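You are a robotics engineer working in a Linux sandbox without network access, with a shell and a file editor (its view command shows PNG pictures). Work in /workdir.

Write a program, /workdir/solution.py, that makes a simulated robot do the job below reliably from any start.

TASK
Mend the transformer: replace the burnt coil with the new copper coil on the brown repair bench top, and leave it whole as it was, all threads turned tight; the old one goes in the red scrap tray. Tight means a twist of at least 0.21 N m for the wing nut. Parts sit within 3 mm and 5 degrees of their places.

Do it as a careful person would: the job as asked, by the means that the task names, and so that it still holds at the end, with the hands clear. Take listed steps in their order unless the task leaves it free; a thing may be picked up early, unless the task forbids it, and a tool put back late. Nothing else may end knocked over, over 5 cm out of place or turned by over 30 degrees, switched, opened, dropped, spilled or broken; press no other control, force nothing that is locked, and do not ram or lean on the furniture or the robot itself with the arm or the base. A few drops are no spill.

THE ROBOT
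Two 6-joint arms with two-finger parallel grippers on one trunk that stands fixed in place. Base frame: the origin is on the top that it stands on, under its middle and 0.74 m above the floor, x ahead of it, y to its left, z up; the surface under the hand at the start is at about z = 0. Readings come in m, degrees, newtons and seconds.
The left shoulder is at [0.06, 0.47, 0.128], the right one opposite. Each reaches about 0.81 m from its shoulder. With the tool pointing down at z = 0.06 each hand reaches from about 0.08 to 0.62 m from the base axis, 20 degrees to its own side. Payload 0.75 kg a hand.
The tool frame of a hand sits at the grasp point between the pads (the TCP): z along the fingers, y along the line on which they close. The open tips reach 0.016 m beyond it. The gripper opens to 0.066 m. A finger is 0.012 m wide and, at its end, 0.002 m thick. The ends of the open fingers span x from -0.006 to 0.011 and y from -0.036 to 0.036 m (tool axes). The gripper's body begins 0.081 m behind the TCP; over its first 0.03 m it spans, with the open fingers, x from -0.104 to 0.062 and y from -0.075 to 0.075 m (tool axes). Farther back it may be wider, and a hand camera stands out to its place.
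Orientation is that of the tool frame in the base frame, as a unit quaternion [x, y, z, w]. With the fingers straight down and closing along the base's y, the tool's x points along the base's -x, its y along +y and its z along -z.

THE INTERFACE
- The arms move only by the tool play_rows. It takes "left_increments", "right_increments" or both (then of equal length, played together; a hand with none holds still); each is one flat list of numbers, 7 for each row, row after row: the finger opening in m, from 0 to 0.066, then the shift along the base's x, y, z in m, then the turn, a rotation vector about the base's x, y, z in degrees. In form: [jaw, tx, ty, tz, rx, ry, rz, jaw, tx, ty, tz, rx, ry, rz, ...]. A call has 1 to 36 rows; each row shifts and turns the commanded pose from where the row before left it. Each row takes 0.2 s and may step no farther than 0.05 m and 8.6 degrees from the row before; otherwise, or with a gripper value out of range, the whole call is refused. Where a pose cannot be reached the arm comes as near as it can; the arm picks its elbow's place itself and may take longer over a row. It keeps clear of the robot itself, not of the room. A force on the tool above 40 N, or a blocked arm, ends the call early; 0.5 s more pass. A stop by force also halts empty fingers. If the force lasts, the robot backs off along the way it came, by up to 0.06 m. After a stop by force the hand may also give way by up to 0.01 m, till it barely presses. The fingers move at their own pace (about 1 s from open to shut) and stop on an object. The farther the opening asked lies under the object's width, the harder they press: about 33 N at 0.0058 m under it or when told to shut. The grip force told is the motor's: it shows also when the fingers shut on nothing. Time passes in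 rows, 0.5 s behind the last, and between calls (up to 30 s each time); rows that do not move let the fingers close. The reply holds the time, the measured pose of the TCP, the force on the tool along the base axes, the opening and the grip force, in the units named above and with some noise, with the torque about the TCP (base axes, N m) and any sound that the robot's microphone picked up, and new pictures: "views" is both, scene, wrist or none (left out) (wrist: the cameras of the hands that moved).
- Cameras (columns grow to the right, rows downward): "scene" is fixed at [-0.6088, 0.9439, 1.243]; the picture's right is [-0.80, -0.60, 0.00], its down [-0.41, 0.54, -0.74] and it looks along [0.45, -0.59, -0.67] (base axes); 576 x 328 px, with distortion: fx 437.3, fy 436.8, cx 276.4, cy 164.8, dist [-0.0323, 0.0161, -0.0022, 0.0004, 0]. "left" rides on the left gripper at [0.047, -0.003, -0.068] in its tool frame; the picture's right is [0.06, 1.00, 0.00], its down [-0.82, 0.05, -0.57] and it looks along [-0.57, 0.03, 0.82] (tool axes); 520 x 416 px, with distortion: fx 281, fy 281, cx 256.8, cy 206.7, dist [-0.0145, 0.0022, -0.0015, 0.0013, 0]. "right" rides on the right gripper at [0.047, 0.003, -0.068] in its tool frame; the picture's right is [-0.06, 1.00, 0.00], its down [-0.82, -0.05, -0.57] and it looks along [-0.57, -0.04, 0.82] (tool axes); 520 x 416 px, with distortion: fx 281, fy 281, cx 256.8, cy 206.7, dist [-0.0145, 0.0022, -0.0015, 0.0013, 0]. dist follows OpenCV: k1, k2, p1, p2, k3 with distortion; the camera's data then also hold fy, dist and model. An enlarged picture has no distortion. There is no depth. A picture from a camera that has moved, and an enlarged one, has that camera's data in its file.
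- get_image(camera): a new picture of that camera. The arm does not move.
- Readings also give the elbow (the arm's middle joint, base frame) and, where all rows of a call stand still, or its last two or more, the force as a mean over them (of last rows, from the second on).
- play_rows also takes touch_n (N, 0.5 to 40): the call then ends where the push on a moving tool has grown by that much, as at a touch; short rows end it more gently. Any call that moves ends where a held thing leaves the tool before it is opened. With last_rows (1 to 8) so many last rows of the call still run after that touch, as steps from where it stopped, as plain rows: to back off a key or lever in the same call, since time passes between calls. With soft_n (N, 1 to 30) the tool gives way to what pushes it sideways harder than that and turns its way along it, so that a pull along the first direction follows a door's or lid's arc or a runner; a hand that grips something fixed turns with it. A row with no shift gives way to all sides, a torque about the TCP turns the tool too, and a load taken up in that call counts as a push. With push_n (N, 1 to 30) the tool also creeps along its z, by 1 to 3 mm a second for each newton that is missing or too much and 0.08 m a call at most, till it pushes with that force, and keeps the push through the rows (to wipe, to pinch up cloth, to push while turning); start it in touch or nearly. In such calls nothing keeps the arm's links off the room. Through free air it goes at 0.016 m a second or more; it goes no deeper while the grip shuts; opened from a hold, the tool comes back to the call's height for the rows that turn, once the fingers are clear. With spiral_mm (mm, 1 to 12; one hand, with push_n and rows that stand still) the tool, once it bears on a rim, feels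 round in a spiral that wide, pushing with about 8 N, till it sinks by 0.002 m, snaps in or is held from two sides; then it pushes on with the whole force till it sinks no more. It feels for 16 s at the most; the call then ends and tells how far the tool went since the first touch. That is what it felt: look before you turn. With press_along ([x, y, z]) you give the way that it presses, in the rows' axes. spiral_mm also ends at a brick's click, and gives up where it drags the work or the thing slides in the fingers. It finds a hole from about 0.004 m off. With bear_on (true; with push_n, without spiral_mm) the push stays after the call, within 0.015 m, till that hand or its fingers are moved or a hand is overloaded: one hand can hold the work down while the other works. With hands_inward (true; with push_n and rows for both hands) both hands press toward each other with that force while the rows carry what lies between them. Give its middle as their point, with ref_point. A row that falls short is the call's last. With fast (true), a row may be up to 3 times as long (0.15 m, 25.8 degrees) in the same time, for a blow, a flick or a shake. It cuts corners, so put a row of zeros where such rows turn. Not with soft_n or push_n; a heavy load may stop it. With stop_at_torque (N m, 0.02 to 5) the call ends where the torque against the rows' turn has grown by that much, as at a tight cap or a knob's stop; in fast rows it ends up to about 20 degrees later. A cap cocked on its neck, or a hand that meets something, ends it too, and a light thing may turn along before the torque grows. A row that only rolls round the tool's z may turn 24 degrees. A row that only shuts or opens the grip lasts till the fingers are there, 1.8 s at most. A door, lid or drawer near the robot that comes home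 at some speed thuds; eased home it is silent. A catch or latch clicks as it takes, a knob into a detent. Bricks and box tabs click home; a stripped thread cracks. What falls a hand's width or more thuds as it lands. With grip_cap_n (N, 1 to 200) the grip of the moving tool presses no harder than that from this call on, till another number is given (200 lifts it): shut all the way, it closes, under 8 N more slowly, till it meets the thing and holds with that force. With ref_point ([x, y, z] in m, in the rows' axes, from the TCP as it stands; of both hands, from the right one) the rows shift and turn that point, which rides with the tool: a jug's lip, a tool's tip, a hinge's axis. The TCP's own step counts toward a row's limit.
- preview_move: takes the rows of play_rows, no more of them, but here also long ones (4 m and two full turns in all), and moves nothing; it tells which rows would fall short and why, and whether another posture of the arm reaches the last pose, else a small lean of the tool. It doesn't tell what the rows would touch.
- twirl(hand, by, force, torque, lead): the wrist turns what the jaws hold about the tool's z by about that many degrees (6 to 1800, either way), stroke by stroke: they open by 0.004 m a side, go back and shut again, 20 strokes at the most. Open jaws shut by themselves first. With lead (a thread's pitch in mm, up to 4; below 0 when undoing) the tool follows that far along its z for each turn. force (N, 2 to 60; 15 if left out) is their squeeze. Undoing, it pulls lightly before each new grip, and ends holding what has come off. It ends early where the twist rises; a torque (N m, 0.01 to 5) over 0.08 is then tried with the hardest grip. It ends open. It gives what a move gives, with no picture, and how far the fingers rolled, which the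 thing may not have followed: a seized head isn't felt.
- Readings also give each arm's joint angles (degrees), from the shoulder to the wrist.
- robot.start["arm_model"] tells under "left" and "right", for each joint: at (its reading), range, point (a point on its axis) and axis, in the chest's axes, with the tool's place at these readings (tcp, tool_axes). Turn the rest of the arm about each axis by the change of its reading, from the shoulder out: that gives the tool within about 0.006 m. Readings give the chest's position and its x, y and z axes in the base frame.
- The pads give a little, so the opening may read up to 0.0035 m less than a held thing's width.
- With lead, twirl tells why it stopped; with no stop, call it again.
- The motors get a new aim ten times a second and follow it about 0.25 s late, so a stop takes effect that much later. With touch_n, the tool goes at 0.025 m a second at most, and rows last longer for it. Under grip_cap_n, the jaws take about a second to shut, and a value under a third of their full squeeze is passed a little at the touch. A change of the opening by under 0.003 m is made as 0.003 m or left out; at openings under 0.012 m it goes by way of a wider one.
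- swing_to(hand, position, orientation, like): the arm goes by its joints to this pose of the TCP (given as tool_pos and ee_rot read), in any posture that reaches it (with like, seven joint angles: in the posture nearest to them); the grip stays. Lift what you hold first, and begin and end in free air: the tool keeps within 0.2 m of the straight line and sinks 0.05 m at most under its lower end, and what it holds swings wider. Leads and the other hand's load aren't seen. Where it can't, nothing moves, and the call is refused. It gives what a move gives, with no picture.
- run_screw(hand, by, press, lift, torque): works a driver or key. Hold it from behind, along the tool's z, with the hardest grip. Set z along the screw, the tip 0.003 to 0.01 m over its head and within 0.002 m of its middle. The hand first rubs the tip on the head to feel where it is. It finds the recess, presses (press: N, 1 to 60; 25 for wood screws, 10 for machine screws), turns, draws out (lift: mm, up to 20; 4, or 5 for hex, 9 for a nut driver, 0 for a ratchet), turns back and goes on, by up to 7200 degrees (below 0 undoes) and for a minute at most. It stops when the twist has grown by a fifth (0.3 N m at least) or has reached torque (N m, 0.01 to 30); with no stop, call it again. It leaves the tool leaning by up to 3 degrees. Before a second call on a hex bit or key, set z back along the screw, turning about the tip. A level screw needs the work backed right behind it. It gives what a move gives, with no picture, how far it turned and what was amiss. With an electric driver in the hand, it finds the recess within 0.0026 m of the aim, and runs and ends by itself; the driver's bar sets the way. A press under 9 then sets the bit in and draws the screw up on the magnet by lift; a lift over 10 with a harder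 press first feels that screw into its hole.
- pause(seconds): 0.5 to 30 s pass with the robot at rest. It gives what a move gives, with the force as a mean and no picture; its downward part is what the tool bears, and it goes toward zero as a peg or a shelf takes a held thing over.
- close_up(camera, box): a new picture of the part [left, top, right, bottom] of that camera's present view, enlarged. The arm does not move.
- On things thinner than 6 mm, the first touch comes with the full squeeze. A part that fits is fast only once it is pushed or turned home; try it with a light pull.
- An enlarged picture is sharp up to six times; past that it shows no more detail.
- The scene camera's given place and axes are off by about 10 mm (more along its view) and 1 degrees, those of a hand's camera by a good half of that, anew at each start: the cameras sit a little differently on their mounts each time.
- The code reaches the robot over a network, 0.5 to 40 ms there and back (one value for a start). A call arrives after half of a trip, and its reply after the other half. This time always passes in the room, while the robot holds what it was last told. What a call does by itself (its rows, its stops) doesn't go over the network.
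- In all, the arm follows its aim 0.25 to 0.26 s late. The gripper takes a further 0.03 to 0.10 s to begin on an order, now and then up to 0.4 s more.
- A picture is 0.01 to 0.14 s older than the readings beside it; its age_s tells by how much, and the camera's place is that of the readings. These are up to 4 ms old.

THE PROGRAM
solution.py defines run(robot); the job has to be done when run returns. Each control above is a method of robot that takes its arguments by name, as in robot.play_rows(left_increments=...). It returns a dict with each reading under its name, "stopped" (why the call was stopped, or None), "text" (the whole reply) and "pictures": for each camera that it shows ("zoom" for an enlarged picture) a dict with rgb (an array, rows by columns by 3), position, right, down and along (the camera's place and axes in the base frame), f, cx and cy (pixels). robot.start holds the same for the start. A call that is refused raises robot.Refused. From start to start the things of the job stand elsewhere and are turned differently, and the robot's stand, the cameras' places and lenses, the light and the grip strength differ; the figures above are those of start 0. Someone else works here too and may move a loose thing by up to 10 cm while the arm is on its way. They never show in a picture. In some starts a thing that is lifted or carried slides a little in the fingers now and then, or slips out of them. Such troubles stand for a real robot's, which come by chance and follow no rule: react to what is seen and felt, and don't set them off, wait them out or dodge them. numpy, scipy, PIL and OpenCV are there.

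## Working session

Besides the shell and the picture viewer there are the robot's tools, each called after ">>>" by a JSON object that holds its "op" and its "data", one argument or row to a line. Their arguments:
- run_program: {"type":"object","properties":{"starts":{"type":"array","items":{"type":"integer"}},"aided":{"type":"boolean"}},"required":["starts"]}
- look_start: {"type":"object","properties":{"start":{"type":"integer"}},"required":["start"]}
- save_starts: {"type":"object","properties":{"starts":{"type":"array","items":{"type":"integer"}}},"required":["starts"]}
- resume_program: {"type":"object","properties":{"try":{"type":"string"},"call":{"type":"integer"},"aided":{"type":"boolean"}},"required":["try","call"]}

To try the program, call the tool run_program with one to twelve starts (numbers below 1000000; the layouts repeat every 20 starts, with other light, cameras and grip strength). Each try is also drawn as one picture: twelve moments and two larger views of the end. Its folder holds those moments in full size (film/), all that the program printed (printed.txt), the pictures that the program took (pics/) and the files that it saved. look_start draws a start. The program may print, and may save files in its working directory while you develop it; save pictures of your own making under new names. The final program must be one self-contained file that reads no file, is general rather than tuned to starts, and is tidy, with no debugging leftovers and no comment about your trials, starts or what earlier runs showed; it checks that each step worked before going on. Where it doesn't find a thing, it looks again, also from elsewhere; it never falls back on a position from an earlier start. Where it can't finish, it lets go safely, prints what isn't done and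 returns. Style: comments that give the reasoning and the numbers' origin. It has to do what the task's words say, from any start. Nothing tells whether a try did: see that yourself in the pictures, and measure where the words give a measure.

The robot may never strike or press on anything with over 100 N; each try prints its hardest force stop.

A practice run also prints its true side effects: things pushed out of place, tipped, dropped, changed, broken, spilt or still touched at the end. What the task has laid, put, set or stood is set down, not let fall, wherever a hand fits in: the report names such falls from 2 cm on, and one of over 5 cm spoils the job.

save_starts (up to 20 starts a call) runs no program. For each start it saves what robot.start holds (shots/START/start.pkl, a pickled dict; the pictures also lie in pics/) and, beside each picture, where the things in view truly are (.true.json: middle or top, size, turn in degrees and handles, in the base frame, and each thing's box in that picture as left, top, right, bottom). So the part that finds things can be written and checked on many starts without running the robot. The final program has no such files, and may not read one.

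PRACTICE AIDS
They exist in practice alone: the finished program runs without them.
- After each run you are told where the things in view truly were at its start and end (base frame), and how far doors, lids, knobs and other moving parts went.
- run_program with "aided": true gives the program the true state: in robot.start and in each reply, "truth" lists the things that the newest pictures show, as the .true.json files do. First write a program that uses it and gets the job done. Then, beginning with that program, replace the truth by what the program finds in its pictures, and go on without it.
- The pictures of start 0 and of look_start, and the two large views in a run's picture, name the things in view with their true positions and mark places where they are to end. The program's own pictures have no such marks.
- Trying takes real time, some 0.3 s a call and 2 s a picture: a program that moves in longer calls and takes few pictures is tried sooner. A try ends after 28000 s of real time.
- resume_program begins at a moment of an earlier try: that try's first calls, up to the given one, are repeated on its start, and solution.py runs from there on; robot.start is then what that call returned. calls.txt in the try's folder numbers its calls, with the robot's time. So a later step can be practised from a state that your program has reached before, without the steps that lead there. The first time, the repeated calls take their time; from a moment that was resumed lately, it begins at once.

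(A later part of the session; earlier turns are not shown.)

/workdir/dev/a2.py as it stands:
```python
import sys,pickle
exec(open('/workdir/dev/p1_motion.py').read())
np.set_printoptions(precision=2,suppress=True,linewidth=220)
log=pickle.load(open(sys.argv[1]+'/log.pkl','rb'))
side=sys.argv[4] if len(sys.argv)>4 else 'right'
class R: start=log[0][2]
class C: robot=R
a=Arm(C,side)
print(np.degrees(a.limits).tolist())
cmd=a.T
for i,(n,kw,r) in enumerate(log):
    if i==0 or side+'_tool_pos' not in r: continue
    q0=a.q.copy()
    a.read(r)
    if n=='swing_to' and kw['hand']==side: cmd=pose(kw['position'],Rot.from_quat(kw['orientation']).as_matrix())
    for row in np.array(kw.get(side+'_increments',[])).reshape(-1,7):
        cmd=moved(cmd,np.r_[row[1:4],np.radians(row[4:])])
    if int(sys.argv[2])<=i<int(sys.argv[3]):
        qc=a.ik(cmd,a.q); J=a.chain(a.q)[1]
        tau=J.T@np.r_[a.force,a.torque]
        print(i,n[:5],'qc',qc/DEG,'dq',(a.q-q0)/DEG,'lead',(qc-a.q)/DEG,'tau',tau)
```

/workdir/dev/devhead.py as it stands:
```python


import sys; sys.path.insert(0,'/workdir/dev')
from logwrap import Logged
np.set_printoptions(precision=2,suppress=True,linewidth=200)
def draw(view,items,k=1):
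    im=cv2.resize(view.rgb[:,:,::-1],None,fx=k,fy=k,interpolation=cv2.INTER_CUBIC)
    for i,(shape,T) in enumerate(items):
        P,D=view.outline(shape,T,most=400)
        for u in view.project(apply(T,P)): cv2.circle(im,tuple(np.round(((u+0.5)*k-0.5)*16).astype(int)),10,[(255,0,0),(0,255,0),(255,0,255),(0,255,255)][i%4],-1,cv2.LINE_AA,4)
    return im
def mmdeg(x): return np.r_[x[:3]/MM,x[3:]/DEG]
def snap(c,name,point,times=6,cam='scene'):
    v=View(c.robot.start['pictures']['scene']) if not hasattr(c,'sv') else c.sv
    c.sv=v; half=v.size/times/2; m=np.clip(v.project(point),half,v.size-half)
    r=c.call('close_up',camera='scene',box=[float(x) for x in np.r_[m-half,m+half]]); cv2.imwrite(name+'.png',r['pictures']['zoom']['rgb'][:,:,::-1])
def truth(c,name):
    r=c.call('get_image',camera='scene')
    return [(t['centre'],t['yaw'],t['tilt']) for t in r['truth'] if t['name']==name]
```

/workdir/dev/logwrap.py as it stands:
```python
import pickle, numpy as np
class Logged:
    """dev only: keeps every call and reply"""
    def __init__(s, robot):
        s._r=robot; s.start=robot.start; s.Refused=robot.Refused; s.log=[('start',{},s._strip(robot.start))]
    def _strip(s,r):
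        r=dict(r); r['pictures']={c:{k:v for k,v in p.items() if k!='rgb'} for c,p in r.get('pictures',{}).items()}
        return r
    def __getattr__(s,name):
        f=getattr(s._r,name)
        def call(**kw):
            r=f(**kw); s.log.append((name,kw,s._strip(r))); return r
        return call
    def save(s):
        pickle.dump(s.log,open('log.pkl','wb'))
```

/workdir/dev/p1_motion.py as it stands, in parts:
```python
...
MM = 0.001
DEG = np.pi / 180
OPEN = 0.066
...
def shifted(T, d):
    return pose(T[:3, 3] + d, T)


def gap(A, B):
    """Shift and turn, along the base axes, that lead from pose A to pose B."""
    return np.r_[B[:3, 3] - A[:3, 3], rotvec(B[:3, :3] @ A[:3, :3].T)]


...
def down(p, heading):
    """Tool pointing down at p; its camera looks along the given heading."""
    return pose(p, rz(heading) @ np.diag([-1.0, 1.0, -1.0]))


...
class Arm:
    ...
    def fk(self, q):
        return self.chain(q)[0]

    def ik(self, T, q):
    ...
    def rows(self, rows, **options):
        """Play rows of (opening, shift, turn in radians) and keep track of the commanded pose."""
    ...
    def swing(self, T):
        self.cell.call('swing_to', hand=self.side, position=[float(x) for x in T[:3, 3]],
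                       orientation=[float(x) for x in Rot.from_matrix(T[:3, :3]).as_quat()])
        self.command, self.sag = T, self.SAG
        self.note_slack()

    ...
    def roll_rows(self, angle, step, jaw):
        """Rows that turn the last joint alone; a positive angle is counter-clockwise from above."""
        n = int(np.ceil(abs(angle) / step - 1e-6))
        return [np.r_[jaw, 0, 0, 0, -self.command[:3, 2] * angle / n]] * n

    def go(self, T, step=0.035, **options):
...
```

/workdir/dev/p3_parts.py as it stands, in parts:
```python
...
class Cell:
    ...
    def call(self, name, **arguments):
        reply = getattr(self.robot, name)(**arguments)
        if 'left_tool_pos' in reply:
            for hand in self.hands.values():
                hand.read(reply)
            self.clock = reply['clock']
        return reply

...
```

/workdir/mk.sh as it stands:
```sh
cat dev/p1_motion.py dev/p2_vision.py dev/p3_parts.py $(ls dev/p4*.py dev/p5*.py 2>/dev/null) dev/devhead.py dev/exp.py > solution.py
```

```bash
cd /workdir; for r in runs/0*; do echo $r $(ls $r | tr '\n' ' '); awk '{print $4}' $r/calls.txt | sort | uniq -c | tr '\n' ' '; echo; done; python3 dev/a2.py runs/006_start3 0 60 | cut -c1-220
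```

```text
runs/002_start1 pics

runs/003_start3 calls.txt film film.png pics printed.txt solution.py
      4 close_up       2 play_rows 
runs/004_start3 calls.txt film film.png pics printed.txt solution.py
      2 close_up       1 pause      53 play_rows       1 preview_move 
runs/005_start13 calls.txt film film.png log.pkl pics printed.txt solution.py
    212 play_rows 
runs/005_start3 calls.txt film film.png log.pkl pics printed.txt solution.py
    212 play_rows 
runs/006_start3 calls.txt film film.png log.pkl pics printed.txt solution.py
    229 play_rows 
runs/007_start3 calls.txt film film.png log.pkl pics printed.txt solution.py
     12 close_up       9 get_image       9 pause      19 play_rows 
runs/008_start17 calls.txt film film.png fits.pkl log.pkl pics printed.txt solution.py
     10 close_up      48 get_image      48 pause      56 play_rows 
runs/008_start3 calls.txt film film.png fits.pkl log.pkl pics printed.txt solution.py
     10 close_up      48 get_image      48 pause      56 play_rows 
runs/009_start3 a0.png a1.png a2.png a3.png calls.txt film film.png log.pkl pics printed.txt solution.py state.pkl
      8 close_up       9 get_image      33 play_rows       1 twirl 
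runs/010_start3 calls.txt film film.png log.pkl pics printed.txt solution.py
      3 pause      51 play_rows       1 preview_move       3 swing_to 
runs/011_start3 calls.txt film film.png log.pkl n0.png n1.png n2.png n3.png n4.png n5.png n6.png n7.png pics printed.txt solution.py state.pkl
     10 close_up      11 get_image     121 play_rows       2 swing_to 
[[-175.0, 175.0], [-104.0, 70.0], [2.0, 178.0], [-175.0, 175.0], [-105.00000000000001, 126.0], [-175.0, 175.0]]
1 play_ qc [ 66.56   2.63  80.1   -0.03  96.67 -23.79] dq [ 15.09  -7.59  12.44   1.11  -4.17 -74.5 ] lead [ 0.72 -1.66  1.03 -1.13 -1.35  0.11] tau [-0.18 -0.09 -3.43 -0.01 -2.27  0.04]
2 play_ qc [ 76.52  10.75  88.74  -1.36  80.46 -13.77] dq [ 10.18   5.97   9.13  -1.28 -16.3    9.28] lead [ 0.5   0.5   0.55 -1.17 -1.25  0.85] tau [-0.11 -1.43 -1.18 -0.01  0.14 -0.02]
3 play_ qc [ 76.31  11.08  87.95  -1.06  80.53 -13.5 ] dq [ 0.05  0.16  0.22  0.01 -0.31  0.46] lead [ 0.24  0.66 -0.47 -0.88 -0.88  0.66] tau [ 0.28  1.09  3.45  0.12  1.99 -0.  ]
4 play_ qc [ 76.05  11.27  87.31  -0.9   80.87 -13.78] dq [-0.17  0.03 -0.2   0.02 -0.21  0.06] lead [ 0.15  0.82 -0.91 -0.75 -0.33  0.33] tau [ 0.11  1.38  3.87 -0.04  2.22 -0.04]
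5 play_ qc [ 75.93  11.52  86.86  -0.77  81.31 -13.95] dq [-0.22  0.3  -0.71  0.34  0.25 -0.2 ] lead [ 0.26  0.77 -0.64 -0.94 -0.14  0.36] tau [ 0.09  0.63  3.23 -0.05  1.8   0.01]
6 play_ qc [ 75.94  11.29  86.91  -0.75  81.68 -14.06] dq [-0.03  0.23 -0.33  0.04  0.65  0.02] lead [ 0.29  0.3  -0.26 -0.97 -0.42  0.23] tau [ 0.41  0.94  3.42  0.13  1.76 -0.01]
7 play_ qc [ 75.93  11.19  86.85  -0.73  82.16 -14.2 ] dq [ 0.02 -0.01 -0.03 -0.04  0.27 -0.36] lead [ 0.27  0.21 -0.29 -0.91 -0.21  0.45] tau [0.12 0.16 0.9  0.02 0.35 0.05]
8 play_ qc [ 76.32  11.12  86.8   -0.74  81.59 -13.76] dq [ 0.09 -0.02 -0.02  0.12  0.23  0.02] lead [ 0.57  0.16 -0.33 -1.03 -1.01  0.86] tau [ 0.05  0.69  2.36 -0.1   1.55 -0.01]
9 play_ qc [ 76.46  11.07  86.76  -0.71  81.24 -13.51] dq [ 0.31  0.   -0.08 -0.   -0.3   0.71] lead [ 0.4   0.1  -0.29 -1.01 -1.07  0.4 ] tau [ 0.11  0.93  1.89  0.05  1.15 -0.02]
10 play_ qc [ 76.47  11.03  86.71  -1.02  81.31 -13.72] dq [ 0.07  0.03 -0.04 -0.31 -0.22  0.01] lead [ 0.34  0.04 -0.29 -1.01 -0.78  0.19] tau [-0.08  0.57  1.06  0.05  0.58  0.06]
11 play_ qc [ 76.3   11.01  86.65  -0.58  81.7  -14.05] dq [ 0.02  0.01 -0.02  0.09  0.02 -0.37] lead [ 0.16  0.   -0.33 -0.65 -0.41  0.22] tau [ 0.07  1.07  1.69 -0.06  0.53  0.04]
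12 play_ qc [ 76.15  11.    86.61  -0.48  81.94 -14.01] dq [-0.21 -0.02 -0.17  0.29  0.43 -0.16] lead [ 0.22  0.01 -0.21 -0.84 -0.6   0.42] tau [0.28 0.28 0.45 0.08 0.33 0.03]
13 play_ qc [ 76.17  10.99  87.01  -0.71  81.43 -13.8 ] dq [-0.12  0.01 -0.01 -0.   -0.16 -0.17] lead [ 0.36 -0.01  0.21 -1.07 -0.95  0.8 ] tau [-0.06 -1.02 -1.66 -0.07 -0.44  0.02]
14 play_ qc [ 76.35  10.99  87.27  -0.85  81.35 -13.54] dq [ 0.08 -0.02  0.05 -0.11 -0.07  0.59] lead [ 0.46  0.01  0.42 -1.11 -0.95  0.47] tau [ 0.09 -1.11 -2.29  0.07 -0.83 -0.04]
15 play_ qc [ 76.39  10.97  87.51  -0.8   81.29 -13.82] dq [-0.03  0.02  0.3  -0.04 -0.21 -0.19] lead [ 0.52 -0.02  0.36 -1.01 -0.8   0.38] tau [-0.24 -0.71 -2.02 -0.03 -0.85  0.04]
16 play_ qc [ 76.47  10.97  87.39  -0.77  81.67 -13.91] dq [ 0.    0.02 -0.01 -0.01  0.17 -0.18] lead [ 0.61 -0.05  0.25 -0.98 -0.59  0.48] tau [ 0.22 -0.05  0.17  0.08 -0.08  0.01]
17 play_ qc [ 76.57  10.98  87.31  -0.77  81.24 -13.57] dq [ 0.02 -0.01 -0.04  0.09  0.11  0.  ] lead [ 0.68 -0.02  0.2  -1.06 -1.12  0.82] tau [ 0.05  0.54  1.44 -0.08  0.96 -0.04]
18 play_ qc [ 76.6   10.98  87.24  -0.73  81.1  -13.52] dq [ 0.1  -0.03 -0.06  0.01 -0.06 -0.03] lead [ 0.62  0.    0.19 -1.04 -1.2   0.89] tau [-0.27  1.15  3.07 -0.23  1.75 -0.05]
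19 play_ qc [ 76.58  10.97  87.17  -0.93  81.18 -13.38] dq [ 0.01  0.03 -0.06  0.    0.02  0.  ] lead [ 0.59 -0.03  0.18 -1.23 -1.14  1.03] tau [-0.12  0.99  2.92 -0.13  1.69 -0.02]
20 play_ qc [ 76.57  10.98  87.1   -1.16  81.24 -13.05] dq [ 0.08 -0.02 -0.03 -0.41 -0.05  0.67] lead [ 0.5  -0.01  0.15 -1.05 -1.02  0.69] tau [-0.29  1.29  2.84 -0.07  1.51 -0.04]
21 play_ qc [ 76.59  10.97  87.05  -1.15  81.65 -13.21] dq [ 0.01  0.01 -0.03 -0.1   0.01  0.01] lead [ 0.51 -0.02  0.12 -0.96 -0.63  0.52] tau [ 0.31  0.48  1.31  0.22  0.53 -0.02]
22 play_ qc [ 76.6   10.97  87.    -1.04  81.77 -13.36] dq [ 0.01 -0.   -0.02  0.01 -0.    0.01] lead [ 0.51 -0.02  0.09 -0.85 -0.51  0.37] tau [-0.08  0.03  0.23  0.02  0.02 -0.02]
23 play_ qc [ 76.61  10.97  86.96  -1.    81.91 -13.5 ] dq [ 0.03  0.05 -0.01  0.01  0.42 -0.27] lead [ 0.49 -0.07  0.06 -0.82 -0.79  0.5 ] tau [-0.48  0.52  1.37 -0.26  0.68  0.01]
24 play_ qc [ 76.43  10.98  86.94  -0.84  81.5  -13.47] dq [-0.01 -0.02 -0.03  0.07 -0.04 -0.01] lead [ 0.32 -0.03  0.06 -0.73 -1.15  0.53] tau [0.27 1.31 3.35 0.06 1.8  0.02]
25 play_ qc [ 76.32  10.99  86.91  -0.72  81.33 -13.46] dq [-0.24 -0.01 -0.06  0.47 -0.13 -0.21] lead [ 0.46 -0.01  0.09 -1.08 -1.19  0.75] tau [0.48 0.24 1.11 0.19 0.92 0.  ]
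26 play_ qc [ 76.32  10.98  86.87  -0.79  81.41 -13.42] dq [ 0.    0.   -0.02  0.   -0.    0.  ] lead [ 0.45 -0.02  0.07 -1.14 -1.12  0.79] tau [0.52 0.48 1.02 0.18 0.72 0.02]
27 play_ qc [ 76.32  10.98  87.29  -0.87  81.27 -13.35] dq [ 0.08 -0.01  0.03 -0.11 -0.12  0.5 ] lead [ 0.38 -0.01  0.46 -1.12 -1.13  0.36] tau [-0.33 -0.81 -1.49 -0.09 -0.48 -0.02]
28 play_ qc [ 76.35  10.97  87.38  -1.    81.32 -13.63] dq [ 0.01  0.02  0.26 -0.03 -0.22 -0.09] lead [ 0.38 -0.03  0.28 -1.22 -0.86  0.17] tau [-0.24 -1.07 -1.95 -0.02 -0.62  0.04]
29 play_ qc [ 76.36  10.97  86.51  -1.12  81.68 -13.84] dq [ 0.01  0.02 -0.26 -0.46  0.04 -0.13] lead [ 0.39 -0.05 -0.33 -0.88 -0.54  0.08] tau [-0.36  1.38  2.74 -0.08  1.07  0.05]
30 play_ qc [ 76.38  10.98  86.61  -0.87  81.95 -13.92] dq [-0.    0.01 -0.06  0.13  0.05 -0.28] lead [ 0.41 -0.05 -0.16 -0.76 -0.32  0.28] tau [ 0.32  0.63  0.83  0.08  0.11 -0.02]
31 play_ qc [ 76.4   10.99  86.66  -0.73  82.25 -13.63] dq [ 0.02 -0.02  0.05  0.4   0.21  0.02] lead [ 0.41 -0.02 -0.16 -1.02 -0.24  0.56] tau [ 0.39 -0.21 -0.36  0.15 -0.37  0.04]
32 play_ qc [ 72.66  -8.5  107.56  -1.09  79.87 -17.46] dq [ -3.95 -18.13  19.3   -0.06  -1.27  -3.98] lead [ 0.63 -1.38  1.43 -1.32 -1.34  0.71] tau [ 0.34 -0.07 -3.12  0.32 -2.05  0.03]
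33 play_ qc [ 72.9   -8.87 108.29  -1.29  79.37 -17.15] dq [ 0.12 -0.85  1.2  -0.49 -0.26  0.17] lead [ 0.74 -0.9   0.97 -1.03 -1.59  0.85] tau [-0.33 -0.06 -3.14 -0.2  -1.73 -0.04]
34 play_ qc [ 72.85  -7.33 107.63  -1.    79.05 -17.07] dq [ 0.06 -0.    0.04  0.1  -0.56  0.11] lead [ 0.63  0.65  0.26 -0.84 -1.34  0.82] tau [ 0.19  0.02  1.07 -0.01  1.02 -0.04]
35 play_ qc [ 72.83  -7.01 107.42  -0.91  79.05 -16.99] dq [ 0.08  0.16 -0.08 -0.05  0.01  0.  ] lead [ 0.54  0.8   0.13 -0.7  -1.35  0.9 ] tau [-0.17  0.61  3.09 -0.2   1.89 -0.04]
36 play_ qc [ 72.85  -6.9  107.32  -0.86  79.05 -16.84] dq [-0.02  0.1  -0.04  0.47 -0.14  0.09] lead [ 0.58  0.81  0.07 -1.12 -1.21  0.96] tau [ 0.05  0.44  2.87 -0.1   1.93 -0.06]
37 play_ qc [ 72.85  -6.8  107.16  -1.17  79.4  -16.8 ] dq [-0.03  0.12 -0.03 -0.17  0.   -0.  ] lead [ 0.61  0.8  -0.05 -1.27 -0.87  1.01] tau [-0.01  0.37  2.97  0.08  1.56  0.03]
38 play_ qc [ 72.85  -7.05 107.    -1.32  79.66 -16.86] dq [ 0.02  0.12 -0.46 -0.01  0.41  0.01] lead [ 0.58  0.42  0.25 -1.4  -1.02  0.94] tau [-0.13  0.14  2.73  0.03  1.42  0.02]
39 play_ qc [ 72.85  -6.56 107.04  -1.49  80.07 -16.77] dq [-0.04  0.25  0.02 -0.42  0.22  0.01] lead [ 0.62  0.66  0.27 -1.16 -0.83  1.01] tau [ 0.07  0.05  2.1   0.08  1.08 -0.01]
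40 play_ qc [ 72.85  -8.23 107.1   -1.18  80.11 -16.81] dq [ 0.07  0.01  0.01 -0.01 -0.01  0.02] lead [ 0.56 -1.02  0.31 -0.84 -0.78  0.95] tau [-0.2   0.78 -1.26 -0.17 -1.59 -0.03]
41 play_ qc [ 72.87  -8.44 107.12  -1.02  80.18 -16.71] dq [-0.13 -0.24 -0.01  0.32  0.07  0.06] lead [ 0.71 -0.98  0.35 -1.   -0.78  1.  ] tau [ 0.28  0.99 -0.65  0.06 -1.2  -0.02]
42 play_ qc [ 72.84  -8.58 107.86  -0.81  79.38 -17.17] dq [-0.15 -0.19  0.4   0.39 -0.35 -0.08] lead [ 0.83 -0.93  0.69 -1.18 -1.22  0.61] tau [ 0.24 -0.09 -3.41  0.13 -1.91  0.02]
43 play_ qc [ 72.99  -8.7  107.78  -1.12  79.17 -17.21] dq [ 0.01 -0.17  0.12 -0.07 -0.21 -0.12] lead [ 0.97 -0.89  0.5  -1.42 -1.23  0.69] tau [-0.06  0.26 -2.67  0.13 -1.69  0.01]
44 play_ qc [ 73.15  -8.48 107.76  -1.4   79.   -16.87] dq [ 0.36 -0.03  0.03 -0.59 -0.08 -0.07] lead [ 0.77 -0.64  0.45 -1.11 -1.32  1.11] tau [-0.58  0.58 -0.96 -0.25 -0.68  0.06]
45 play_ qc [ 72.79  -8.35 107.75  -0.67  79.53 -17.78] dq [-0.06  0.01  0.01  0.57 -0.01 -0.12] lead [ 0.47 -0.52  0.43 -0.95 -0.78  0.32] tau [ 0.04  0.17 -2.54 -0.06 -1.71  0.02]
46 play_ qc [ 72.53  -8.25 107.75  -0.43  79.61 -18.22] dq [-0.04 -0.02  0.02  0.05 -0.   -0.39] lead [ 0.25 -0.4   0.4  -0.77 -0.69  0.26] tau [ 0.23 -0.03 -1.8   0.09 -1.33  0.02]
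47 play_ qc [ 72.3   -6.9  107.    -0.22  80.12 -18.35] dq [-0.26  0.17 -0.28  0.33  0.55 -0.31] lead [ 0.28  0.77 -0.07 -0.89 -0.73  0.44] tau [-0.01  0.72  3.22 -0.09  1.39  0.02]
48 play_ qc [ 72.33  -6.79 106.94  -0.52  80.07 -18.05] dq [-0.15  0.23 -0.32 -0.08  0.24  0.2 ] lead [ 0.46  0.66  0.19 -1.11 -1.03  0.55] tau [-0.1   0.9   3.08 -0.04  1.23  0.01]
49 play_ qc [ 72.47  -6.58 107.    -0.46  80.5  -18.4 ] dq [ 0.02  0.01  0.03 -0.06  0.21 -0.08] lead [ 0.58  0.86  0.21 -0.99 -0.81  0.28] tau [-0.02 -0.59  0.82  0.01  0.72  0.02]
50 play_ qc [ 72.61  -6.42 107.04  -0.45  80.03 -18.01] dq [ 0.09  0.07 -0.01 -0.04  0.01  0.01] lead [ 0.63  0.96  0.27 -0.94 -1.29  0.66] tau [-0.12  0.13  1.67 -0.06  0.88  0.03]
51 play_ qc [ 72.57  -6.4  107.07  -0.18  79.9  -18.06] dq [ 0.09  0.11 -0.04  0.2  -0.31 -0.04] lead [ 0.5   0.87  0.34 -0.86 -1.12  0.65] tau [-0.02 -0.28  0.43 -0.1   0.62 -0.01]
52 play_ qc [ 72.57  -6.63 107.08  -0.59  80.4  -17.93] dq [-0.    0.1  -0.   -0.02  0.02  0.  ] lead [ 0.5   0.54  0.36 -1.25 -0.64  0.79] tau [-0.13 -0.32 -1.01  0.04 -0.6   0.03]
53 play_ qc [ 72.58  -8.03 107.11  -0.76  80.59 -17.77] dq [ 0.03 -0.04  0.05 -0.25  0.26  0.09] lead [ 0.48 -0.82  0.34 -1.17 -0.7   0.85] tau [-0.27  0.19 -1.98 -0.12 -1.69 -0.01]
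54 play_ qc [ 72.59  -8.14 107.13  -0.74  80.08 -17.67] dq [ 0.08 -0.06  0.02 -0.13 -0.02  0.54] lead [ 0.41 -0.87  0.34 -1.02 -1.19  0.41] tau [-0.43  0.66 -0.92 -0.23 -0.72 -0.01]
55 play_ qc [ 72.43  -8.22 107.15  -0.43  79.96 -18.1 ] dq [-0.01 -0.13 -0.04  0.08 -0.18 -0.44] lead [ 0.26 -0.82  0.39 -0.78 -1.14  0.43] tau [ 0.07  0.67 -2.03 -0.02 -1.48 -0.04]
56 play_ qc [ 72.29  -8.35 107.76  -0.26  79.75 -18.19] dq [-0.38 -0.27  0.48  0.4  -0.32 -0.42] lead [ 0.5  -0.69  0.53 -1.01 -1.03  0.77] tau [ 0.12  0.06 -2.8   0.05 -1.58  0.02]
57 play_ qc [ 72.91  -8.87 108.38  -0.49  80.29 -17.59] dq [ 0.36 -0.47  0.44  0.02  0.3   0.33] lead [ 0.76 -0.73  0.71 -1.26 -0.78  1.04] tau [-0.39 -0.02 -3.13 -0.15 -2.36  0.01]
58 play_ qc [ 73.22  -8.65 108.29  -0.65  79.81 -17.24] dq [ 0.3  -0.06  0.08  0.    0.    0.3 ] lead [ 0.77 -0.46  0.53 -1.43 -1.26  1.08] tau [-0.22 -0.08 -2.42 -0.07 -1.38 -0.02]
59 play_ qc [ 73.18  -8.51 108.24  -0.71  79.62 -17.29] dq [ 0.12 -0.02  0.01 -0.26  0.01  0.13] lead [ 0.61 -0.31  0.48 -1.22 -1.47  0.91] tau [-0.18  0.18 -1.03 -0.02 -0.51  0.01]awk: fatal: cannot open file `runs/002_start1/calls.txt' for reading: No such file or directory
```

```bash
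cd /workdir; cat > dev/exp.py <<'E'
def run(robot):
    import time
    robot=Logged(robot); c=Cell(robot)
    try:
        a=c.hands['right']; a.go(shifted(a.T,[-0.03,0,0.03])); T=down([0.15,-0.2,0.25],np.pi/2); a.swing(T)
        def show(tag):
            print(tag,'%.2f'%c.clock,(a.q-q0)/DEG,a.force,a.torque)
        q0=a.ik(T,a.q)
        for k in range(14): c.call('pause',seconds=0.5); show('pause')
        for k in range(14): a.rows([np.r_[OPEN,np.zeros(6)]]); show('zero')
        for k in range(6): a.rows([np.r_[OPEN,np.zeros(6)]]*10); show('zero10')
        for k in range(14):
            a.rows([np.r_[OPEN,0,0,(-1)**k*1e-5,0,0,0]]); show('tiny')
        for k in range(6):
            a.rows([np.r_[OPEN,0,0,(-1)**j*1e-5,0,0,0] for j in range(10)]); show('tiny10')
        for k in range(8):
            a.swing(T); show('swing')
        for k in range(5):
            l=c.hands['left']; l.rows([np.r_[OPEN,0,0,0.002,0,0,0]]); show('other')
        for step in (25,45,60):
            try:
                t=c.clock; a.rows(a.roll_rows(90*DEG,step*DEG,OPEN),fast=True); show('fast%d'%step); a.rows(a.roll_rows(-90*DEG,23*DEG,OPEN)); show('back')
            except robot.Refused as e: print(step,e)
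    finally:
        robot.save()
E
sh mk.sh
```

```text
(no output)
```

>>> {"op": "run_program", "data": {
  "starts": [3,13]
}}

```text
start 3: the program ran to its end; ended at 81 s after 73 calls; force stops 0; side effects: none; picture: runs/012_start3/film.png
truly, at the start (base frame, m): copper coil middle [0.155, 0.015, 0.056], turned -90.0 degrees; copper coil middle [0.052, -0.159, 0.03], turned -130.0 degrees; copper coil middle [0.155, -0.095, 0.056], turned -90.0 degrees; laminated bar middle [0.155, -0.04, 0.088], turned -90.0 degrees; clamp channel middle [0.155, -0.04, 0.093], turned -90.0 degrees; wing nut middle [0.155, 0.046, 0.107], turned -90.0 degrees; wing nut middle [0.155, -0.126, 0.107], turned -90.0 degrees; burnt coil middle [0.155, -0.04, 0.056], turned -90.0 degrees; red scrap tray top [0.185, 0.235, 0.004], turned -90.0 degrees; leaflet middle [0.406, -0.135, 0.133], turned -106.0 degrees; red scrap tray middle [0.185, 0.235, 0.015], turned -90.0 degrees; transformer core middle [0.155, -0.04, 0.057], turned -90.0 degrees
truly, at the end (base frame, m): copper coil middle [0.155, 0.015, 0.056], turned -90.0 degrees; copper coil middle [0.052, -0.159, 0.03], turned -130.0 degrees; copper coil middle [0.155, -0.095, 0.056], turned -90.0 degrees; laminated bar middle [0.155, -0.04, 0.088], turned -90.0 degrees; clamp channel middle [0.155, -0.04, 0.093], turned -90.0 degrees; wing nut middle [0.155, 0.046, 0.107], turned -90.0 degrees; wing nut middle [0.155, -0.126, 0.107], turned -90.0 degrees; burnt coil middle [0.155, -0.04, 0.056], turned -90.0 degrees; red scrap tray top [0.185, 0.235, 0.004], turned -90.0 degrees; transformer core middle [0.155, -0.04, 0.057], turned -90.0 degrees; leaflet middle [0.406, -0.135, 0.133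], turned -106.0 degrees; red scrap tray middle [0.185, 0.235, 0.015], turned -90.0 degrees
.07  0.01  0.2 ] [ 0.9   1.94 -0.15] [ 0.01  0.   -0.01]
tiny 49.50 [ 0.05  0.87  0.32 -0.07  0.01  0.2 ] [0.83 1.99 0.11] [ 0.    0.05 -0.04]
tiny 50.30 [ 0.05  0.86  0.31 -0.07  0.01  0.2 ] [0.39 1.64 0.37] [-0.01  0.02  0.02]
tiny 51.00 [ 0.06  0.85  0.32 -0.06  0.02  0.21] [ 0.6   2.09 -0.1 ] [ 0.01  0.01 -0.02]
tiny 51.80 [ 0.06  0.85  0.32 -0.06  0.02  0.21] [0.58 1.99 0.06] [ 0.01  0.03 -0.04]
tiny 52.50 [ 0.06  0.84  0.32 -0.06  0.03  0.2 ] [ 0.69  1.84 -0.23] [-0.03  0.05 -0.03]
tiny 53.30 [ 0.06  0.84  0.32 -0.06  0.03  0.2 ] [0.54 2.25 0.44] [0.01 0.   0.05]
tiny10 55.80 [ 0.06  0.83  0.3  -0.06  0.04  0.2 ] [0.7  1.68 0.2 ] [-0.01 -0.01 -0.02]
tiny10 58.30 [ 0.06  0.82  0.29 -0.06  0.05  0.2 ] [0.69 1.81 0.01] [0.02 0.04 0.04]
tiny10 60.90 [ 0.06  0.79  0.32 -0.06  0.03  0.2 ] [0.42 1.43 0.08] [-0.01 -0.03 -0.02]
tiny10 63.40 [ 0.05  0.75  0.33 -0.06 -0.    0.17] [0.75 1.6  0.26] [ 0.02 -0.01 -0.01]
tiny10 66.00 [ 0.05  0.75  0.32 -0.06  0.    0.17] [0.47 1.5  0.03] [ 0.02 -0.01 -0.01]
tiny10 68.50 [ 0.05  0.74  0.31 -0.06  0.01  0.17] [ 0.34  1.2  -0.03] [ 0.01  0.   -0.04]
swing 69.20 [ 0.05  0.74  0.31 -0.06  0.01  0.17] [1.1 0.9 0. ] [ 0.01  0.03 -0.01]
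swing 70.00 [ 0.05  0.73  0.32 -0.06  0.02  0.17] [0.2 1.2 0.7] [-0.01  0.06  0.  ]
swing 70.70 [ 0.05  0.73  0.32 -0.06  0.02  0.17] [-1.   1.6  0. ] [-0.02  0.02 -0.01]
swing 71.50 [ 0.05  0.73  0.32 -0.06  0.02  0.17] [ 1.1  0.5 -0.4] [0.   0.03 0.02]
swing 72.20 [ 0.05  0.73  0.32 -0.06  0.02  0.17] [-0.2  1.6  0.1] [ 0.   -0.02  0.  ]
swing 73.00 [ 0.05  0.72  0.31 -0.06  0.02  0.17] [ 0.5  1.2 -0.6] [-0.01  0.   -0.02]
swing 73.70 [ 0.05  0.72  0.31 -0.06  0.02  0.17] [ 0.8  0.6 -0.3] [ 0.    0.   -0.01]
swing 74.50 [ 0.05  0.72  0.31 -0.06  0.02  0.17] [0.7 0.3 0. ] [-0.02  0.   -0.01]
other 75.20 [ 0.05  0.72  0.31 -0.06  0.02  0.17] [-0.1  1.  -0.2] [ 0.02  0.03 -0.02]
other 75.90 [ 0.05  0.72  0.31 -0.06  0.02  0.17] [ 0.4 -0.1  0.2] [-0.02  0.01 -0.02]
other 76.70 [ 0.05  0.72  0.31 -0.06  0.02  0.17] [ 0.5  1.5 -0.6] [ 0.03 -0.02 -0.03]
other 77.40 [ 0.05  0.71  0.3  -0.06  0.03  0.17] [1.  2.4 0.6] [-0.01 -0.02 -0.03]
other 78.20 [ 0.05  0.71  0.3  -0.06  0.03  0.17] [-0.3  0.7  0.1] [ 0.03 -0.01  0.  ]
fast25 79.50 [  0.09   0.71   0.3   -0.26   0.01 -89.01] [1.3 2.9 1.8] [-0.21  0.14 -0.02]
back 80.80 [ 0.05  0.69  0.32 -0.22  0.01 -0.61] [0.3 1.1 0.3] [-0.04  0.01 -0.01]
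45 row 1 steps farther than a row can; nothing moved
60 row 1 steps farther than a row can; nothing moved

start 13: the program ran to its end; ended at 81 s after 73 calls; force stops 0; side effects: none; picture: runs/012_start13/film.png
truly, at the start (base frame, m): copper coil middle [0.155, 0.015, 0.056], turned -90.0 degrees; copper coil middle [0.08, -0.201, 0.03], turned -7.0 degrees; copper coil middle [0.155, -0.095, 0.056], turned -90.0 degrees; clamp channel middle [0.155, -0.04, 0.093], turned -90.0 degrees; wing nut middle [0.155, 0.046, 0.107], turned -90.0 degrees; wing nut middle [0.155, -0.126, 0.107], turned -90.0 degrees; burnt coil middle [0.155, -0.04, 0.056], turned -90.0 degrees; red scrap tray top [0.185, 0.235, 0.004], turned -90.0 degrees; leaflet middle [0.398, -0.097, 0.133], turned -96.0 degrees; transformer core middle [0.155, -0.04, 0.057], turned -90.0 degrees; red scrap tray middle [0.185, 0.235, 0.015], turned -90.0 degrees
truly, at the end (base frame, m): copper coil middle [0.155, 0.015, 0.056], turned -90.0 degrees; copper coil middle [0.08, -0.201, 0.03], turned -7.0 degrees; copper coil middle [0.155, -0.095, 0.056], turned -90.0 degrees; clamp channel middle [0.155, -0.04, 0.093], turned -90.0 degrees; wing nut middle [0.155, 0.046, 0.107], turned -90.0 degrees; wing nut middle [0.155, -0.126, 0.107], turned -90.0 degrees; burnt coil middle [0.155, -0.04, 0.056], turned -90.0 degrees; red scrap tray top [0.185, 0.235, 0.004], turned -90.0 degrees; transformer core middle [0.155, -0.04, 0.057], turned -90.0 degrees; leaflet middle [0.398, -0.097, 0.133], turned -96.0 degrees; red scrap tray middle [0.185, 0.235, 0.015], turned -90.0 degrees; yellow wound tooth middle [-0.115, -0.3, 0.034], turned -84.0 degrees
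.01  0.79  0.39 -0.02 -0.07  0.36] [0.89 1.64 0.19] [-0.01  0.03  0.01]
tiny 49.20 [ 0.    0.77  0.42 -0.   -0.11  0.35] [ 0.56  1.57 -0.26] [-0.01  0.01 -0.03]
tiny 49.90 [ 0.    0.77  0.42 -0.   -0.11  0.35] [0.76 1.69 0.08] [ 0.    0.01 -0.03]
tiny 50.60 [ 0.    0.77  0.42 -0.   -0.11  0.35] [0.37 1.46 0.01] [ 0.   -0.01 -0.03]
tiny 51.40 [ 0.    0.76  0.41 -0.   -0.11  0.35] [0.55 1.48 0.06] [-0.03  0.04 -0.01]
tiny 52.10 [ 0.    0.76  0.41 -0.   -0.11  0.35] [0.39 1.95 0.04] [ 0.02  0.02 -0.01]
tiny 52.90 [-0.    0.75  0.42 -0.01 -0.1   0.35] [0.57 2.08 0.25] [-0.02  0.01 -0.06]
tiny10 55.40 [ 0.01  0.73  0.41  0.   -0.09  0.36] [0.57 1.58 0.1 ] [ 0.01 -0.01 -0.03]
tiny10 57.90 [ 0.01  0.73  0.4   0.   -0.08  0.36] [ 0.59  1.56 -0.18] [-0.02  0.01 -0.02]
tiny10 60.50 [ 0.01  0.73  0.4   0.   -0.08  0.36] [0.53 1.38 0.02] [-0.02  0.01 -0.01]
tiny10 63.00 [ 0.01  0.71  0.4  -0.   -0.07  0.35] [0.43 1.32 0.13] [0.01 0.06 0.01]
tiny10 65.50 [ 0.02  0.66  0.42 -0.02 -0.11  0.36] [ 0.42  1.37 -0.07] [-0.05  0.01 -0.03]
tiny10 68.10 [ 0.02  0.66  0.42 -0.02 -0.11  0.36] [0.35 1.27 0.09] [0.01 0.03 0.  ]
swing 68.80 [ 0.    0.63  0.39 -0.03 -0.09  0.35] [ 0.9  0.9 -0.3] [ 0.02  0.03 -0.02]
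swing 69.50 [ 0.    0.63  0.39 -0.03 -0.09  0.35] [0.2 1.1 0. ] [-0.01  0.01  0.  ]
swing 70.30 [ 0.    0.63  0.39 -0.03 -0.09  0.35] [0.4 2.6 0.1] [ 0.02 -0.01 -0.01]
swing 71.00 [ 0.    0.63  0.39 -0.03 -0.09  0.35] [ 0.5  1.9 -0.2] [-0.01 -0.02  0.01]
swing 71.70 [ 0.    0.63  0.39 -0.03 -0.09  0.35] [ 1.   2.2 -0.2] [ 0.03 -0.03  0.  ]
swing 72.50 [-0.    0.62  0.4  -0.03 -0.08  0.35] [1.  0.9 0.1] [ 0.   -0.01  0.01]
swing 73.20 [-0.    0.61  0.39 -0.03 -0.07  0.35] [1.1 0.8 0.3] [-0.01  0.03 -0.01]
swing 74.00 [-0.    0.61  0.39 -0.03 -0.07  0.35] [0.5 1.2 0.6] [0.03 0.01 0.01]
other 74.70 [-0.    0.61  0.39 -0.03 -0.07  0.35] [0.6 1.8 0.5] [ 0.02 -0.01 -0.01]
other 75.40 [-0.    0.61  0.39 -0.03 -0.07  0.35] [0.9 0.8 0.4] [-0.01  0.03 -0.03]
other 76.30 [-0.    0.61  0.39 -0.03 -0.07  0.35] [ 0.3  1.4 -0.8] [ 0.01  0.   -0.01]
other 77.00 [-0.    0.61  0.39 -0.03 -0.07  0.35] [0.2 1.  0.9] [-0.03 -0.01  0.01]
other 77.70 [-0.    0.61  0.38 -0.03 -0.06  0.35] [0.  1.2 0.3] [ 0.02 -0.02 -0.02]
fast25 79.20 [  0.05   0.62   0.37  -0.08  -0.03 -89.52] [1.5 1.7 1.2] [-0.15  0.12 -0.01]
back 80.50 [ 0.08  0.6   0.39 -0.09 -0.06 -0.73] [0.2 2.1 0.3] [-0.11 -0.01 -0.01]
45 row 1 steps farther than a row can; nothing moved
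60 row 1 steps farther than a row can; nothing moved
```

```bash
cd /workdir; cat runs/012_start3/printed.txt; ls -l --time-style=full-iso runs/012*/{solution.py,log.pkl,film.png}
```

```text
pause 3.70 [-0.16  1.53  0.09  0.    0.14  0.18] [3.71 9.2  4.36] [-0.25  0.12 -0.04]
pause 4.80 [-0.07  1.51  0.09 -0.01  0.16  0.15] [3.42 8.28 3.33] [-0.17  0.09  0.  ]
pause 5.80 [-0.06  1.49  0.11 -0.01  0.17  0.16] [3.34 7.85 3.07] [-0.17  0.1   0.01]
pause 6.80 [-0.07  1.45  0.16 -0.01  0.13  0.15] [2.68 7.06 2.72] [-0.14  0.1   0.  ]
pause 7.90 [-0.06  1.43  0.17 -0.01  0.15  0.16] [2.78 7.13 2.54] [-0.17  0.07  0.  ]
pause 8.90 [-0.06  1.43  0.17 -0.01  0.15  0.16] [2.51 6.76 1.99] [-0.18  0.05 -0.01]
pause 9.90 [-0.04  1.4   0.2  -0.02  0.13  0.17] [2.67 6.18 2.25] [-0.13  0.07  0.  ]
pause 11.00 [-0.04  1.39  0.19 -0.02  0.14  0.17] [2.55 6.32 1.87] [-0.15  0.06  0.  ]
pause 12.00 [-0.01  1.33  0.25 -0.04  0.08  0.18] [2.42 6.07 1.37] [-0.11  0.06 -0.04]
pause 13.10 [-0.01  1.31  0.25 -0.04  0.07  0.18] [2.49 5.31 1.71] [-0.12  0.05 -0.02]
pause 14.10 [ 0.02  1.3   0.26 -0.03  0.07  0.19] [2.29 5.36 1.59] [-0.1   0.06 -0.01]
pause 15.20 [ 0.02  1.29  0.25 -0.03  0.08  0.19] [2.17 5.3  1.06] [-0.1   0.05 -0.03]
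pause 16.20 [ 0.03  1.25  0.28 -0.06  0.04  0.19] [1.74 5.02 1.14] [-0.14  0.05 -0.03]
pause 17.20 [ 0.03  1.22  0.29 -0.06  0.03  0.19] [2.06 4.81 1.  ] [-0.06  0.06  0.03]
zero 18.00 [ 0.05  1.22  0.29 -0.05  0.03  0.2 ] [1.82 4.86 0.8 ] [-0.06  0.05  0.01]
zero 18.70 [ 0.04  1.2   0.29 -0.05  0.05  0.2 ] [1.64 4.77 0.76] [-0.08  0.03  0.02]
zero 19.50 [ 0.04  1.2   0.29 -0.05  0.05  0.2 ] [1.75 4.67 0.89] [-0.06  0.01 -0.02]
zero 20.20 [ 0.06  1.2   0.27 -0.08  0.07  0.2 ] [1.66 4.4  0.24] [-0.08  0.06 -0.01]
zero 20.90 [ 0.06  1.2   0.27 -0.08  0.07  0.2 ] [1.63 4.42 0.83] [-0.06  0.04  0.  ]
zero 21.70 [ 0.06  1.18  0.27 -0.08  0.08  0.2 ] [1.92 4.26 0.65] [-0.05  0.02 -0.02]
zero 22.40 [ 0.07  1.16  0.3  -0.08  0.06  0.21] [1.53 4.14 0.41] [-0.06  0.   -0.02]
zero 23.20 [ 0.06  1.13  0.32 -0.06  0.02  0.2 ] [1.54 3.97 0.49] [-0.06  0.04 -0.03]
zero 23.90 [ 0.04  1.1   0.33 -0.07  0.04  0.2 ] [1.42 4.34 0.51] [-0.07  0.01 -0.01]
zero 24.60 [ 0.04  1.1   0.33 -0.07  0.04  0.2 ] [1.08 3.81 0.37] [-0.01  0.04 -0.02]
zero 25.40 [ 0.03  1.09  0.33 -0.08  0.05  0.19] [1.06 3.76 0.37] [-0.02  0.04 -0.01]
zero 26.10 [ 0.03  1.09  0.33 -0.08  0.05  0.19] [1.3  3.36 0.29] [-0.03 -0.01 -0.03]
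zero 26.90 [ 0.03  1.08  0.32 -0.08  0.06  0.19] [1.13 3.88 0.42] [-0.03  0.04  0.  ]
zero 27.60 [ 0.03  1.08  0.32 -0.08  0.06  0.19] [1.1  3.34 0.45] [-0.02  0.02  0.  ]
zero10 30.20 [ 0.05  1.01  0.34 -0.09  0.03  0.2 ] [1.02 3.47 0.24] [-0.05  0.03 -0.03]
zero10 32.70 [ 0.05  1.    0.33 -0.09  0.04  0.2 ] [1.15 3.13 0.22] [-0.04  0.03 -0.01]
zero10 35.20 [ 0.02  0.99  0.32 -0.1   0.05  0.19] [1.   3.09 0.19] [-0.01 -0.01  0.01]
zero10 37.80 [ 0.04  0.96  0.33 -0.1   0.04  0.19] [0.91 2.73 0.25] [-0.02  0.02 -0.04]
zero10 40.30 [ 0.04  0.92  0.35 -0.11  0.02  0.2 ] [1.   2.48 0.41] [ 0.01  0.03 -0.02]
zero10 42.90 [ 0.04  0.91  0.32 -0.11  0.04  0.2 ] [0.82 2.41 0.19] [-0.02  0.02  0.  ]
tiny 43.60 [ 0.04  0.91  0.32 -0.11  0.04  0.2 ] [0.68 2.06 0.43] [0.   0.01 0.01]
tiny 44.40 [ 0.04  0.91  0.32 -0.11  0.04  0.2 ] [ 0.74  2.45 -0.08] [0.04 0.   0.  ]
tiny 45.10 [ 0.04  0.9   0.31 -0.11  0.04  0.2 ] [0.87 2.41 0.04] [ 0.02  0.03 -0.03]
tiny 45.80 [ 0.04  0.89  0.32 -0.12  0.05  0.19] [0.69 2.93 0.39] [-0.02  0.   -0.01]
tiny 46.60 [ 0.04  0.87  0.34 -0.12  0.03  0.19] [ 0.51  2.14 -0.44] [ 0.02  0.02 -0.01]
tiny 47.30 [ 0.07  0.88  0.32 -0.1   0.02  0.21] [ 0.59  2.02 -0.08] [-0.05  0.   -0.01]
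tiny 48.10 [ 0.07  0.88  0.32 -0.1   0.02  0.21] [0.56 1.89 0.29] [ 0.    0.01 -0.01]
tiny 48.80 [ 0.05  0.87  0.32 -0.07  0.01  0.2 ] [ 0.9   1.94 -0.15] [ 0.01  0.   -0.01]
tiny 49.50 [ 0.05  0.87  0.32 -0.07  0.01  0.2 ] [0.83 1.99 0.11] [ 0.    0.05 -0.04]
tiny 50.30 [ 0.05  0.86  0.31 -0.07  0.01  0.2 ] [0.39 1.64 0.37] [-0.01  0.02  0.02]
tiny 51.00 [ 0.06  0.85  0.32 -0.06  0.02  0.21] [ 0.6   2.09 -0.1 ] [ 0.01  0.01 -0.02]
tiny 51.80 [ 0.06  0.85  0.32 -0.06  0.02  0.21] [0.58 1.99 0.06] [ 0.01  0.03 -0.04]
tiny 52.50 [ 0.06  0.84  0.32 -0.06  0.03  0.2 ] [ 0.69  1.84 -0.23] [-0.03  0.05 -0.03]
tiny 53.30 [ 0.06  0.84  0.32 -0.06  0.03  0.2 ] [0.54 2.25 0.44] [0.01 0.   0.05]
tiny10 55.80 [ 0.06  0.83  0.3  -0.06  0.04  0.2 ] [0.7  1.68 0.2 ] [-0.01 -0.01 -0.02]
tiny10 58.30 [ 0.06  0.82  0.29 -0.06  0.05  0.2 ] [0.69 1.81 0.01] [0.02 0.04 0.04]
tiny10 60.90 [ 0.06  0.79  0.32 -0.06  0.03  0.2 ] [0.42 1.43 0.08] [-0.01 -0.03 -0.02]
tiny10 63.40 [ 0.05  0.75  0.33 -0.06 -0.    0.17] [0.75 1.6  0.26] [ 0.02 -0.01 -0.01]
tiny10 66.00 [ 0.05  0.75  0.32 -0.06  0.    0.17] [0.47 1.5  0.03] [ 0.02 -0.01 -0.01]
tiny10 68.50 [ 0.05  0.74  0.31 -0.06  0.01  0.17] [ 0.34  1.2  -0.03] [ 0.01  0.   -0.04]
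swing 69.20 [ 0.05  0.74  0.31 -0.06  0.01  0.17] [1.1 0.9 0. ] [ 0.01  0.03 -0.01]
swing 70.00 [ 0.05  0.73  0.32 -0.06  0.02  0.17] [0.2 1.2 0.7] [-0.01  0.06  0.  ]
swing 70.70 [ 0.05  0.73  0.32 -0.06  0.02  0.17] [-1.   1.6  0. ] [-0.02  0.02 -0.01]
swing 71.50 [ 0.05  0.73  0.32 -0.06  0.02  0.17] [ 1.1  0.5 -0.4] [0.   0.03 0.02]
swing 72.20 [ 0.05  0.73  0.32 -0.06  0.02  0.17] [-0.2  1.6  0.1] [ 0.   -0.02  0.  ]
swing 73.00 [ 0.05  0.72  0.31 -0.06  0.02  0.17] [ 0.5  1.2 -0.6] [-0.01  0.   -0.02]
swing 73.70 [ 0.05  0.72  0.31 -0.06  0.02  0.17] [ 0.8  0.6 -0.3] [ 0.    0.   -0.01]
swing 74.50 [ 0.05  0.72  0.31 -0.06  0.02  0.17] [0.7 0.3 0. ] [-0.02  0.   -0.01]
other 75.20 [ 0.05  0.72  0.31 -0.06  0.02  0.17] [-0.1  1.  -0.2] [ 0.02  0.03 -0.02]
other 75.90 [ 0.05  0.72  0.31 -0.06  0.02  0.17] [ 0.4 -0.1  0.2] [-0.02  0.01 -0.02]
other 76.70 [ 0.05  0.72  0.31 -0.06  0.02  0.17] [ 0.5  1.5 -0.6] [ 0.03 -0.02 -0.03]
other 77.40 [ 0.05  0.71  0.3  -0.06  0.03  0.17] [1.  2.4 0.6] [-0.01 -0.02 -0.03]
other 78.20 [ 0.05  0.71  0.3  -0.06  0.03  0.17] [-0.3  0.7  0.1] [ 0.03 -0.01  0.  ]
fast25 79.50 [  0.09   0.71   0.3   -0.26   0.01 -89.01] [1.3 2.9 1.8] [-0.21  0.14 -0.02]
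back 80.80 [ 0.05  0.69  0.32 -0.22  0.01 -0.61] [0.3 1.1 0.3] [-0.04  0.01 -0.01]
45 row 1 steps farther than a row can; nothing moved
60 row 1 steps farther than a row can; nothing moved
-rw-r--r-- 1 agent agent 1165802 1970-01-01 00:00:00.000000000 +0000 runs/012_start13/film.png
-rw-r--r-- 1 agent agent  155158 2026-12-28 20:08:14.687893937 +0000 runs/012_start13/log.pkl
-rw-r--r-- 1 agent agent   34205 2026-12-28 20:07:18.167842426 +0000 runs/012_start13/solution.py
-rw-r--r-- 1 agent agent 1372824 1970-01-01 00:00:00.000000000 +0000 runs/012_start3/film.png
-rw-r--r-- 1 agent agent  155253 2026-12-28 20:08:14.073571923 +0000 runs/012_start3/log.pkl
-rw-r--r-- 1 agent agent   34205 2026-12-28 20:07:18.030796404 +0000 runs/012_start3/solution.py
```

```bash
cd /workdir; cat > dev/exp.py <<'E'
def run(robot):
    robot=Logged(robot); c=Cell(robot)
    try:
        a=c.hands['right']; a.go(shifted(a.T,[-0.03,0,0.03]))
        rng=np.random.default_rng(1)
        for P in ([0.12,-0.13,0.2],[0.15,0.05,0.2]):
          T=down(P,np.pi/2); a.swing(T)
          for name,D,shape in (('A',[0.5,-1.5,-1.2,-1.0,1.2,1.0],[1,0,0]),('B',[0.5,-1.5,-1.2,-1.0,1.2,1.0],[1,1,0,0,0]),('C',[0.3,-1.2,-0.9,-0.7,0.8,0.8],[1,1,0,0]),('D',[0.7,-2,-1.6,-1.4,1.6,1.4],[1,-0.8,0.6,-0.45,0.3,-0.2,0.1,0])):
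            D=np.array(D)*DEG; K=np.zeros(6); a.sag=a.SAG
            for k in range(8):
                if k==5: T2=shifted(T,rng.normal(size=3)*MM)
                elif k==0: T2=T
                q=a.ik(T2,a.q)
                aims=[a.command]+[a.fk(q+K+a.SAG+s*D) for s in shape]
                a.rows([np.r_[a.jaw,gap(x,y)] for x,y in zip(aims,aims[1:])])
                e=a.q-q
                print(name,k,'K',K/DEG,'e',e/DEG,'mm',gap(T2,a.T)[:3]/MM)
                K=K-e*(1 if k<2 else 0.7)
            c.call('pause',seconds=1.5); print('   later',(a.q-q)/DEG,gap(T2,a.T)[:3]/MM)
    finally:
        robot.save()
E
sh mk.sh
```

```text
(no output)
```

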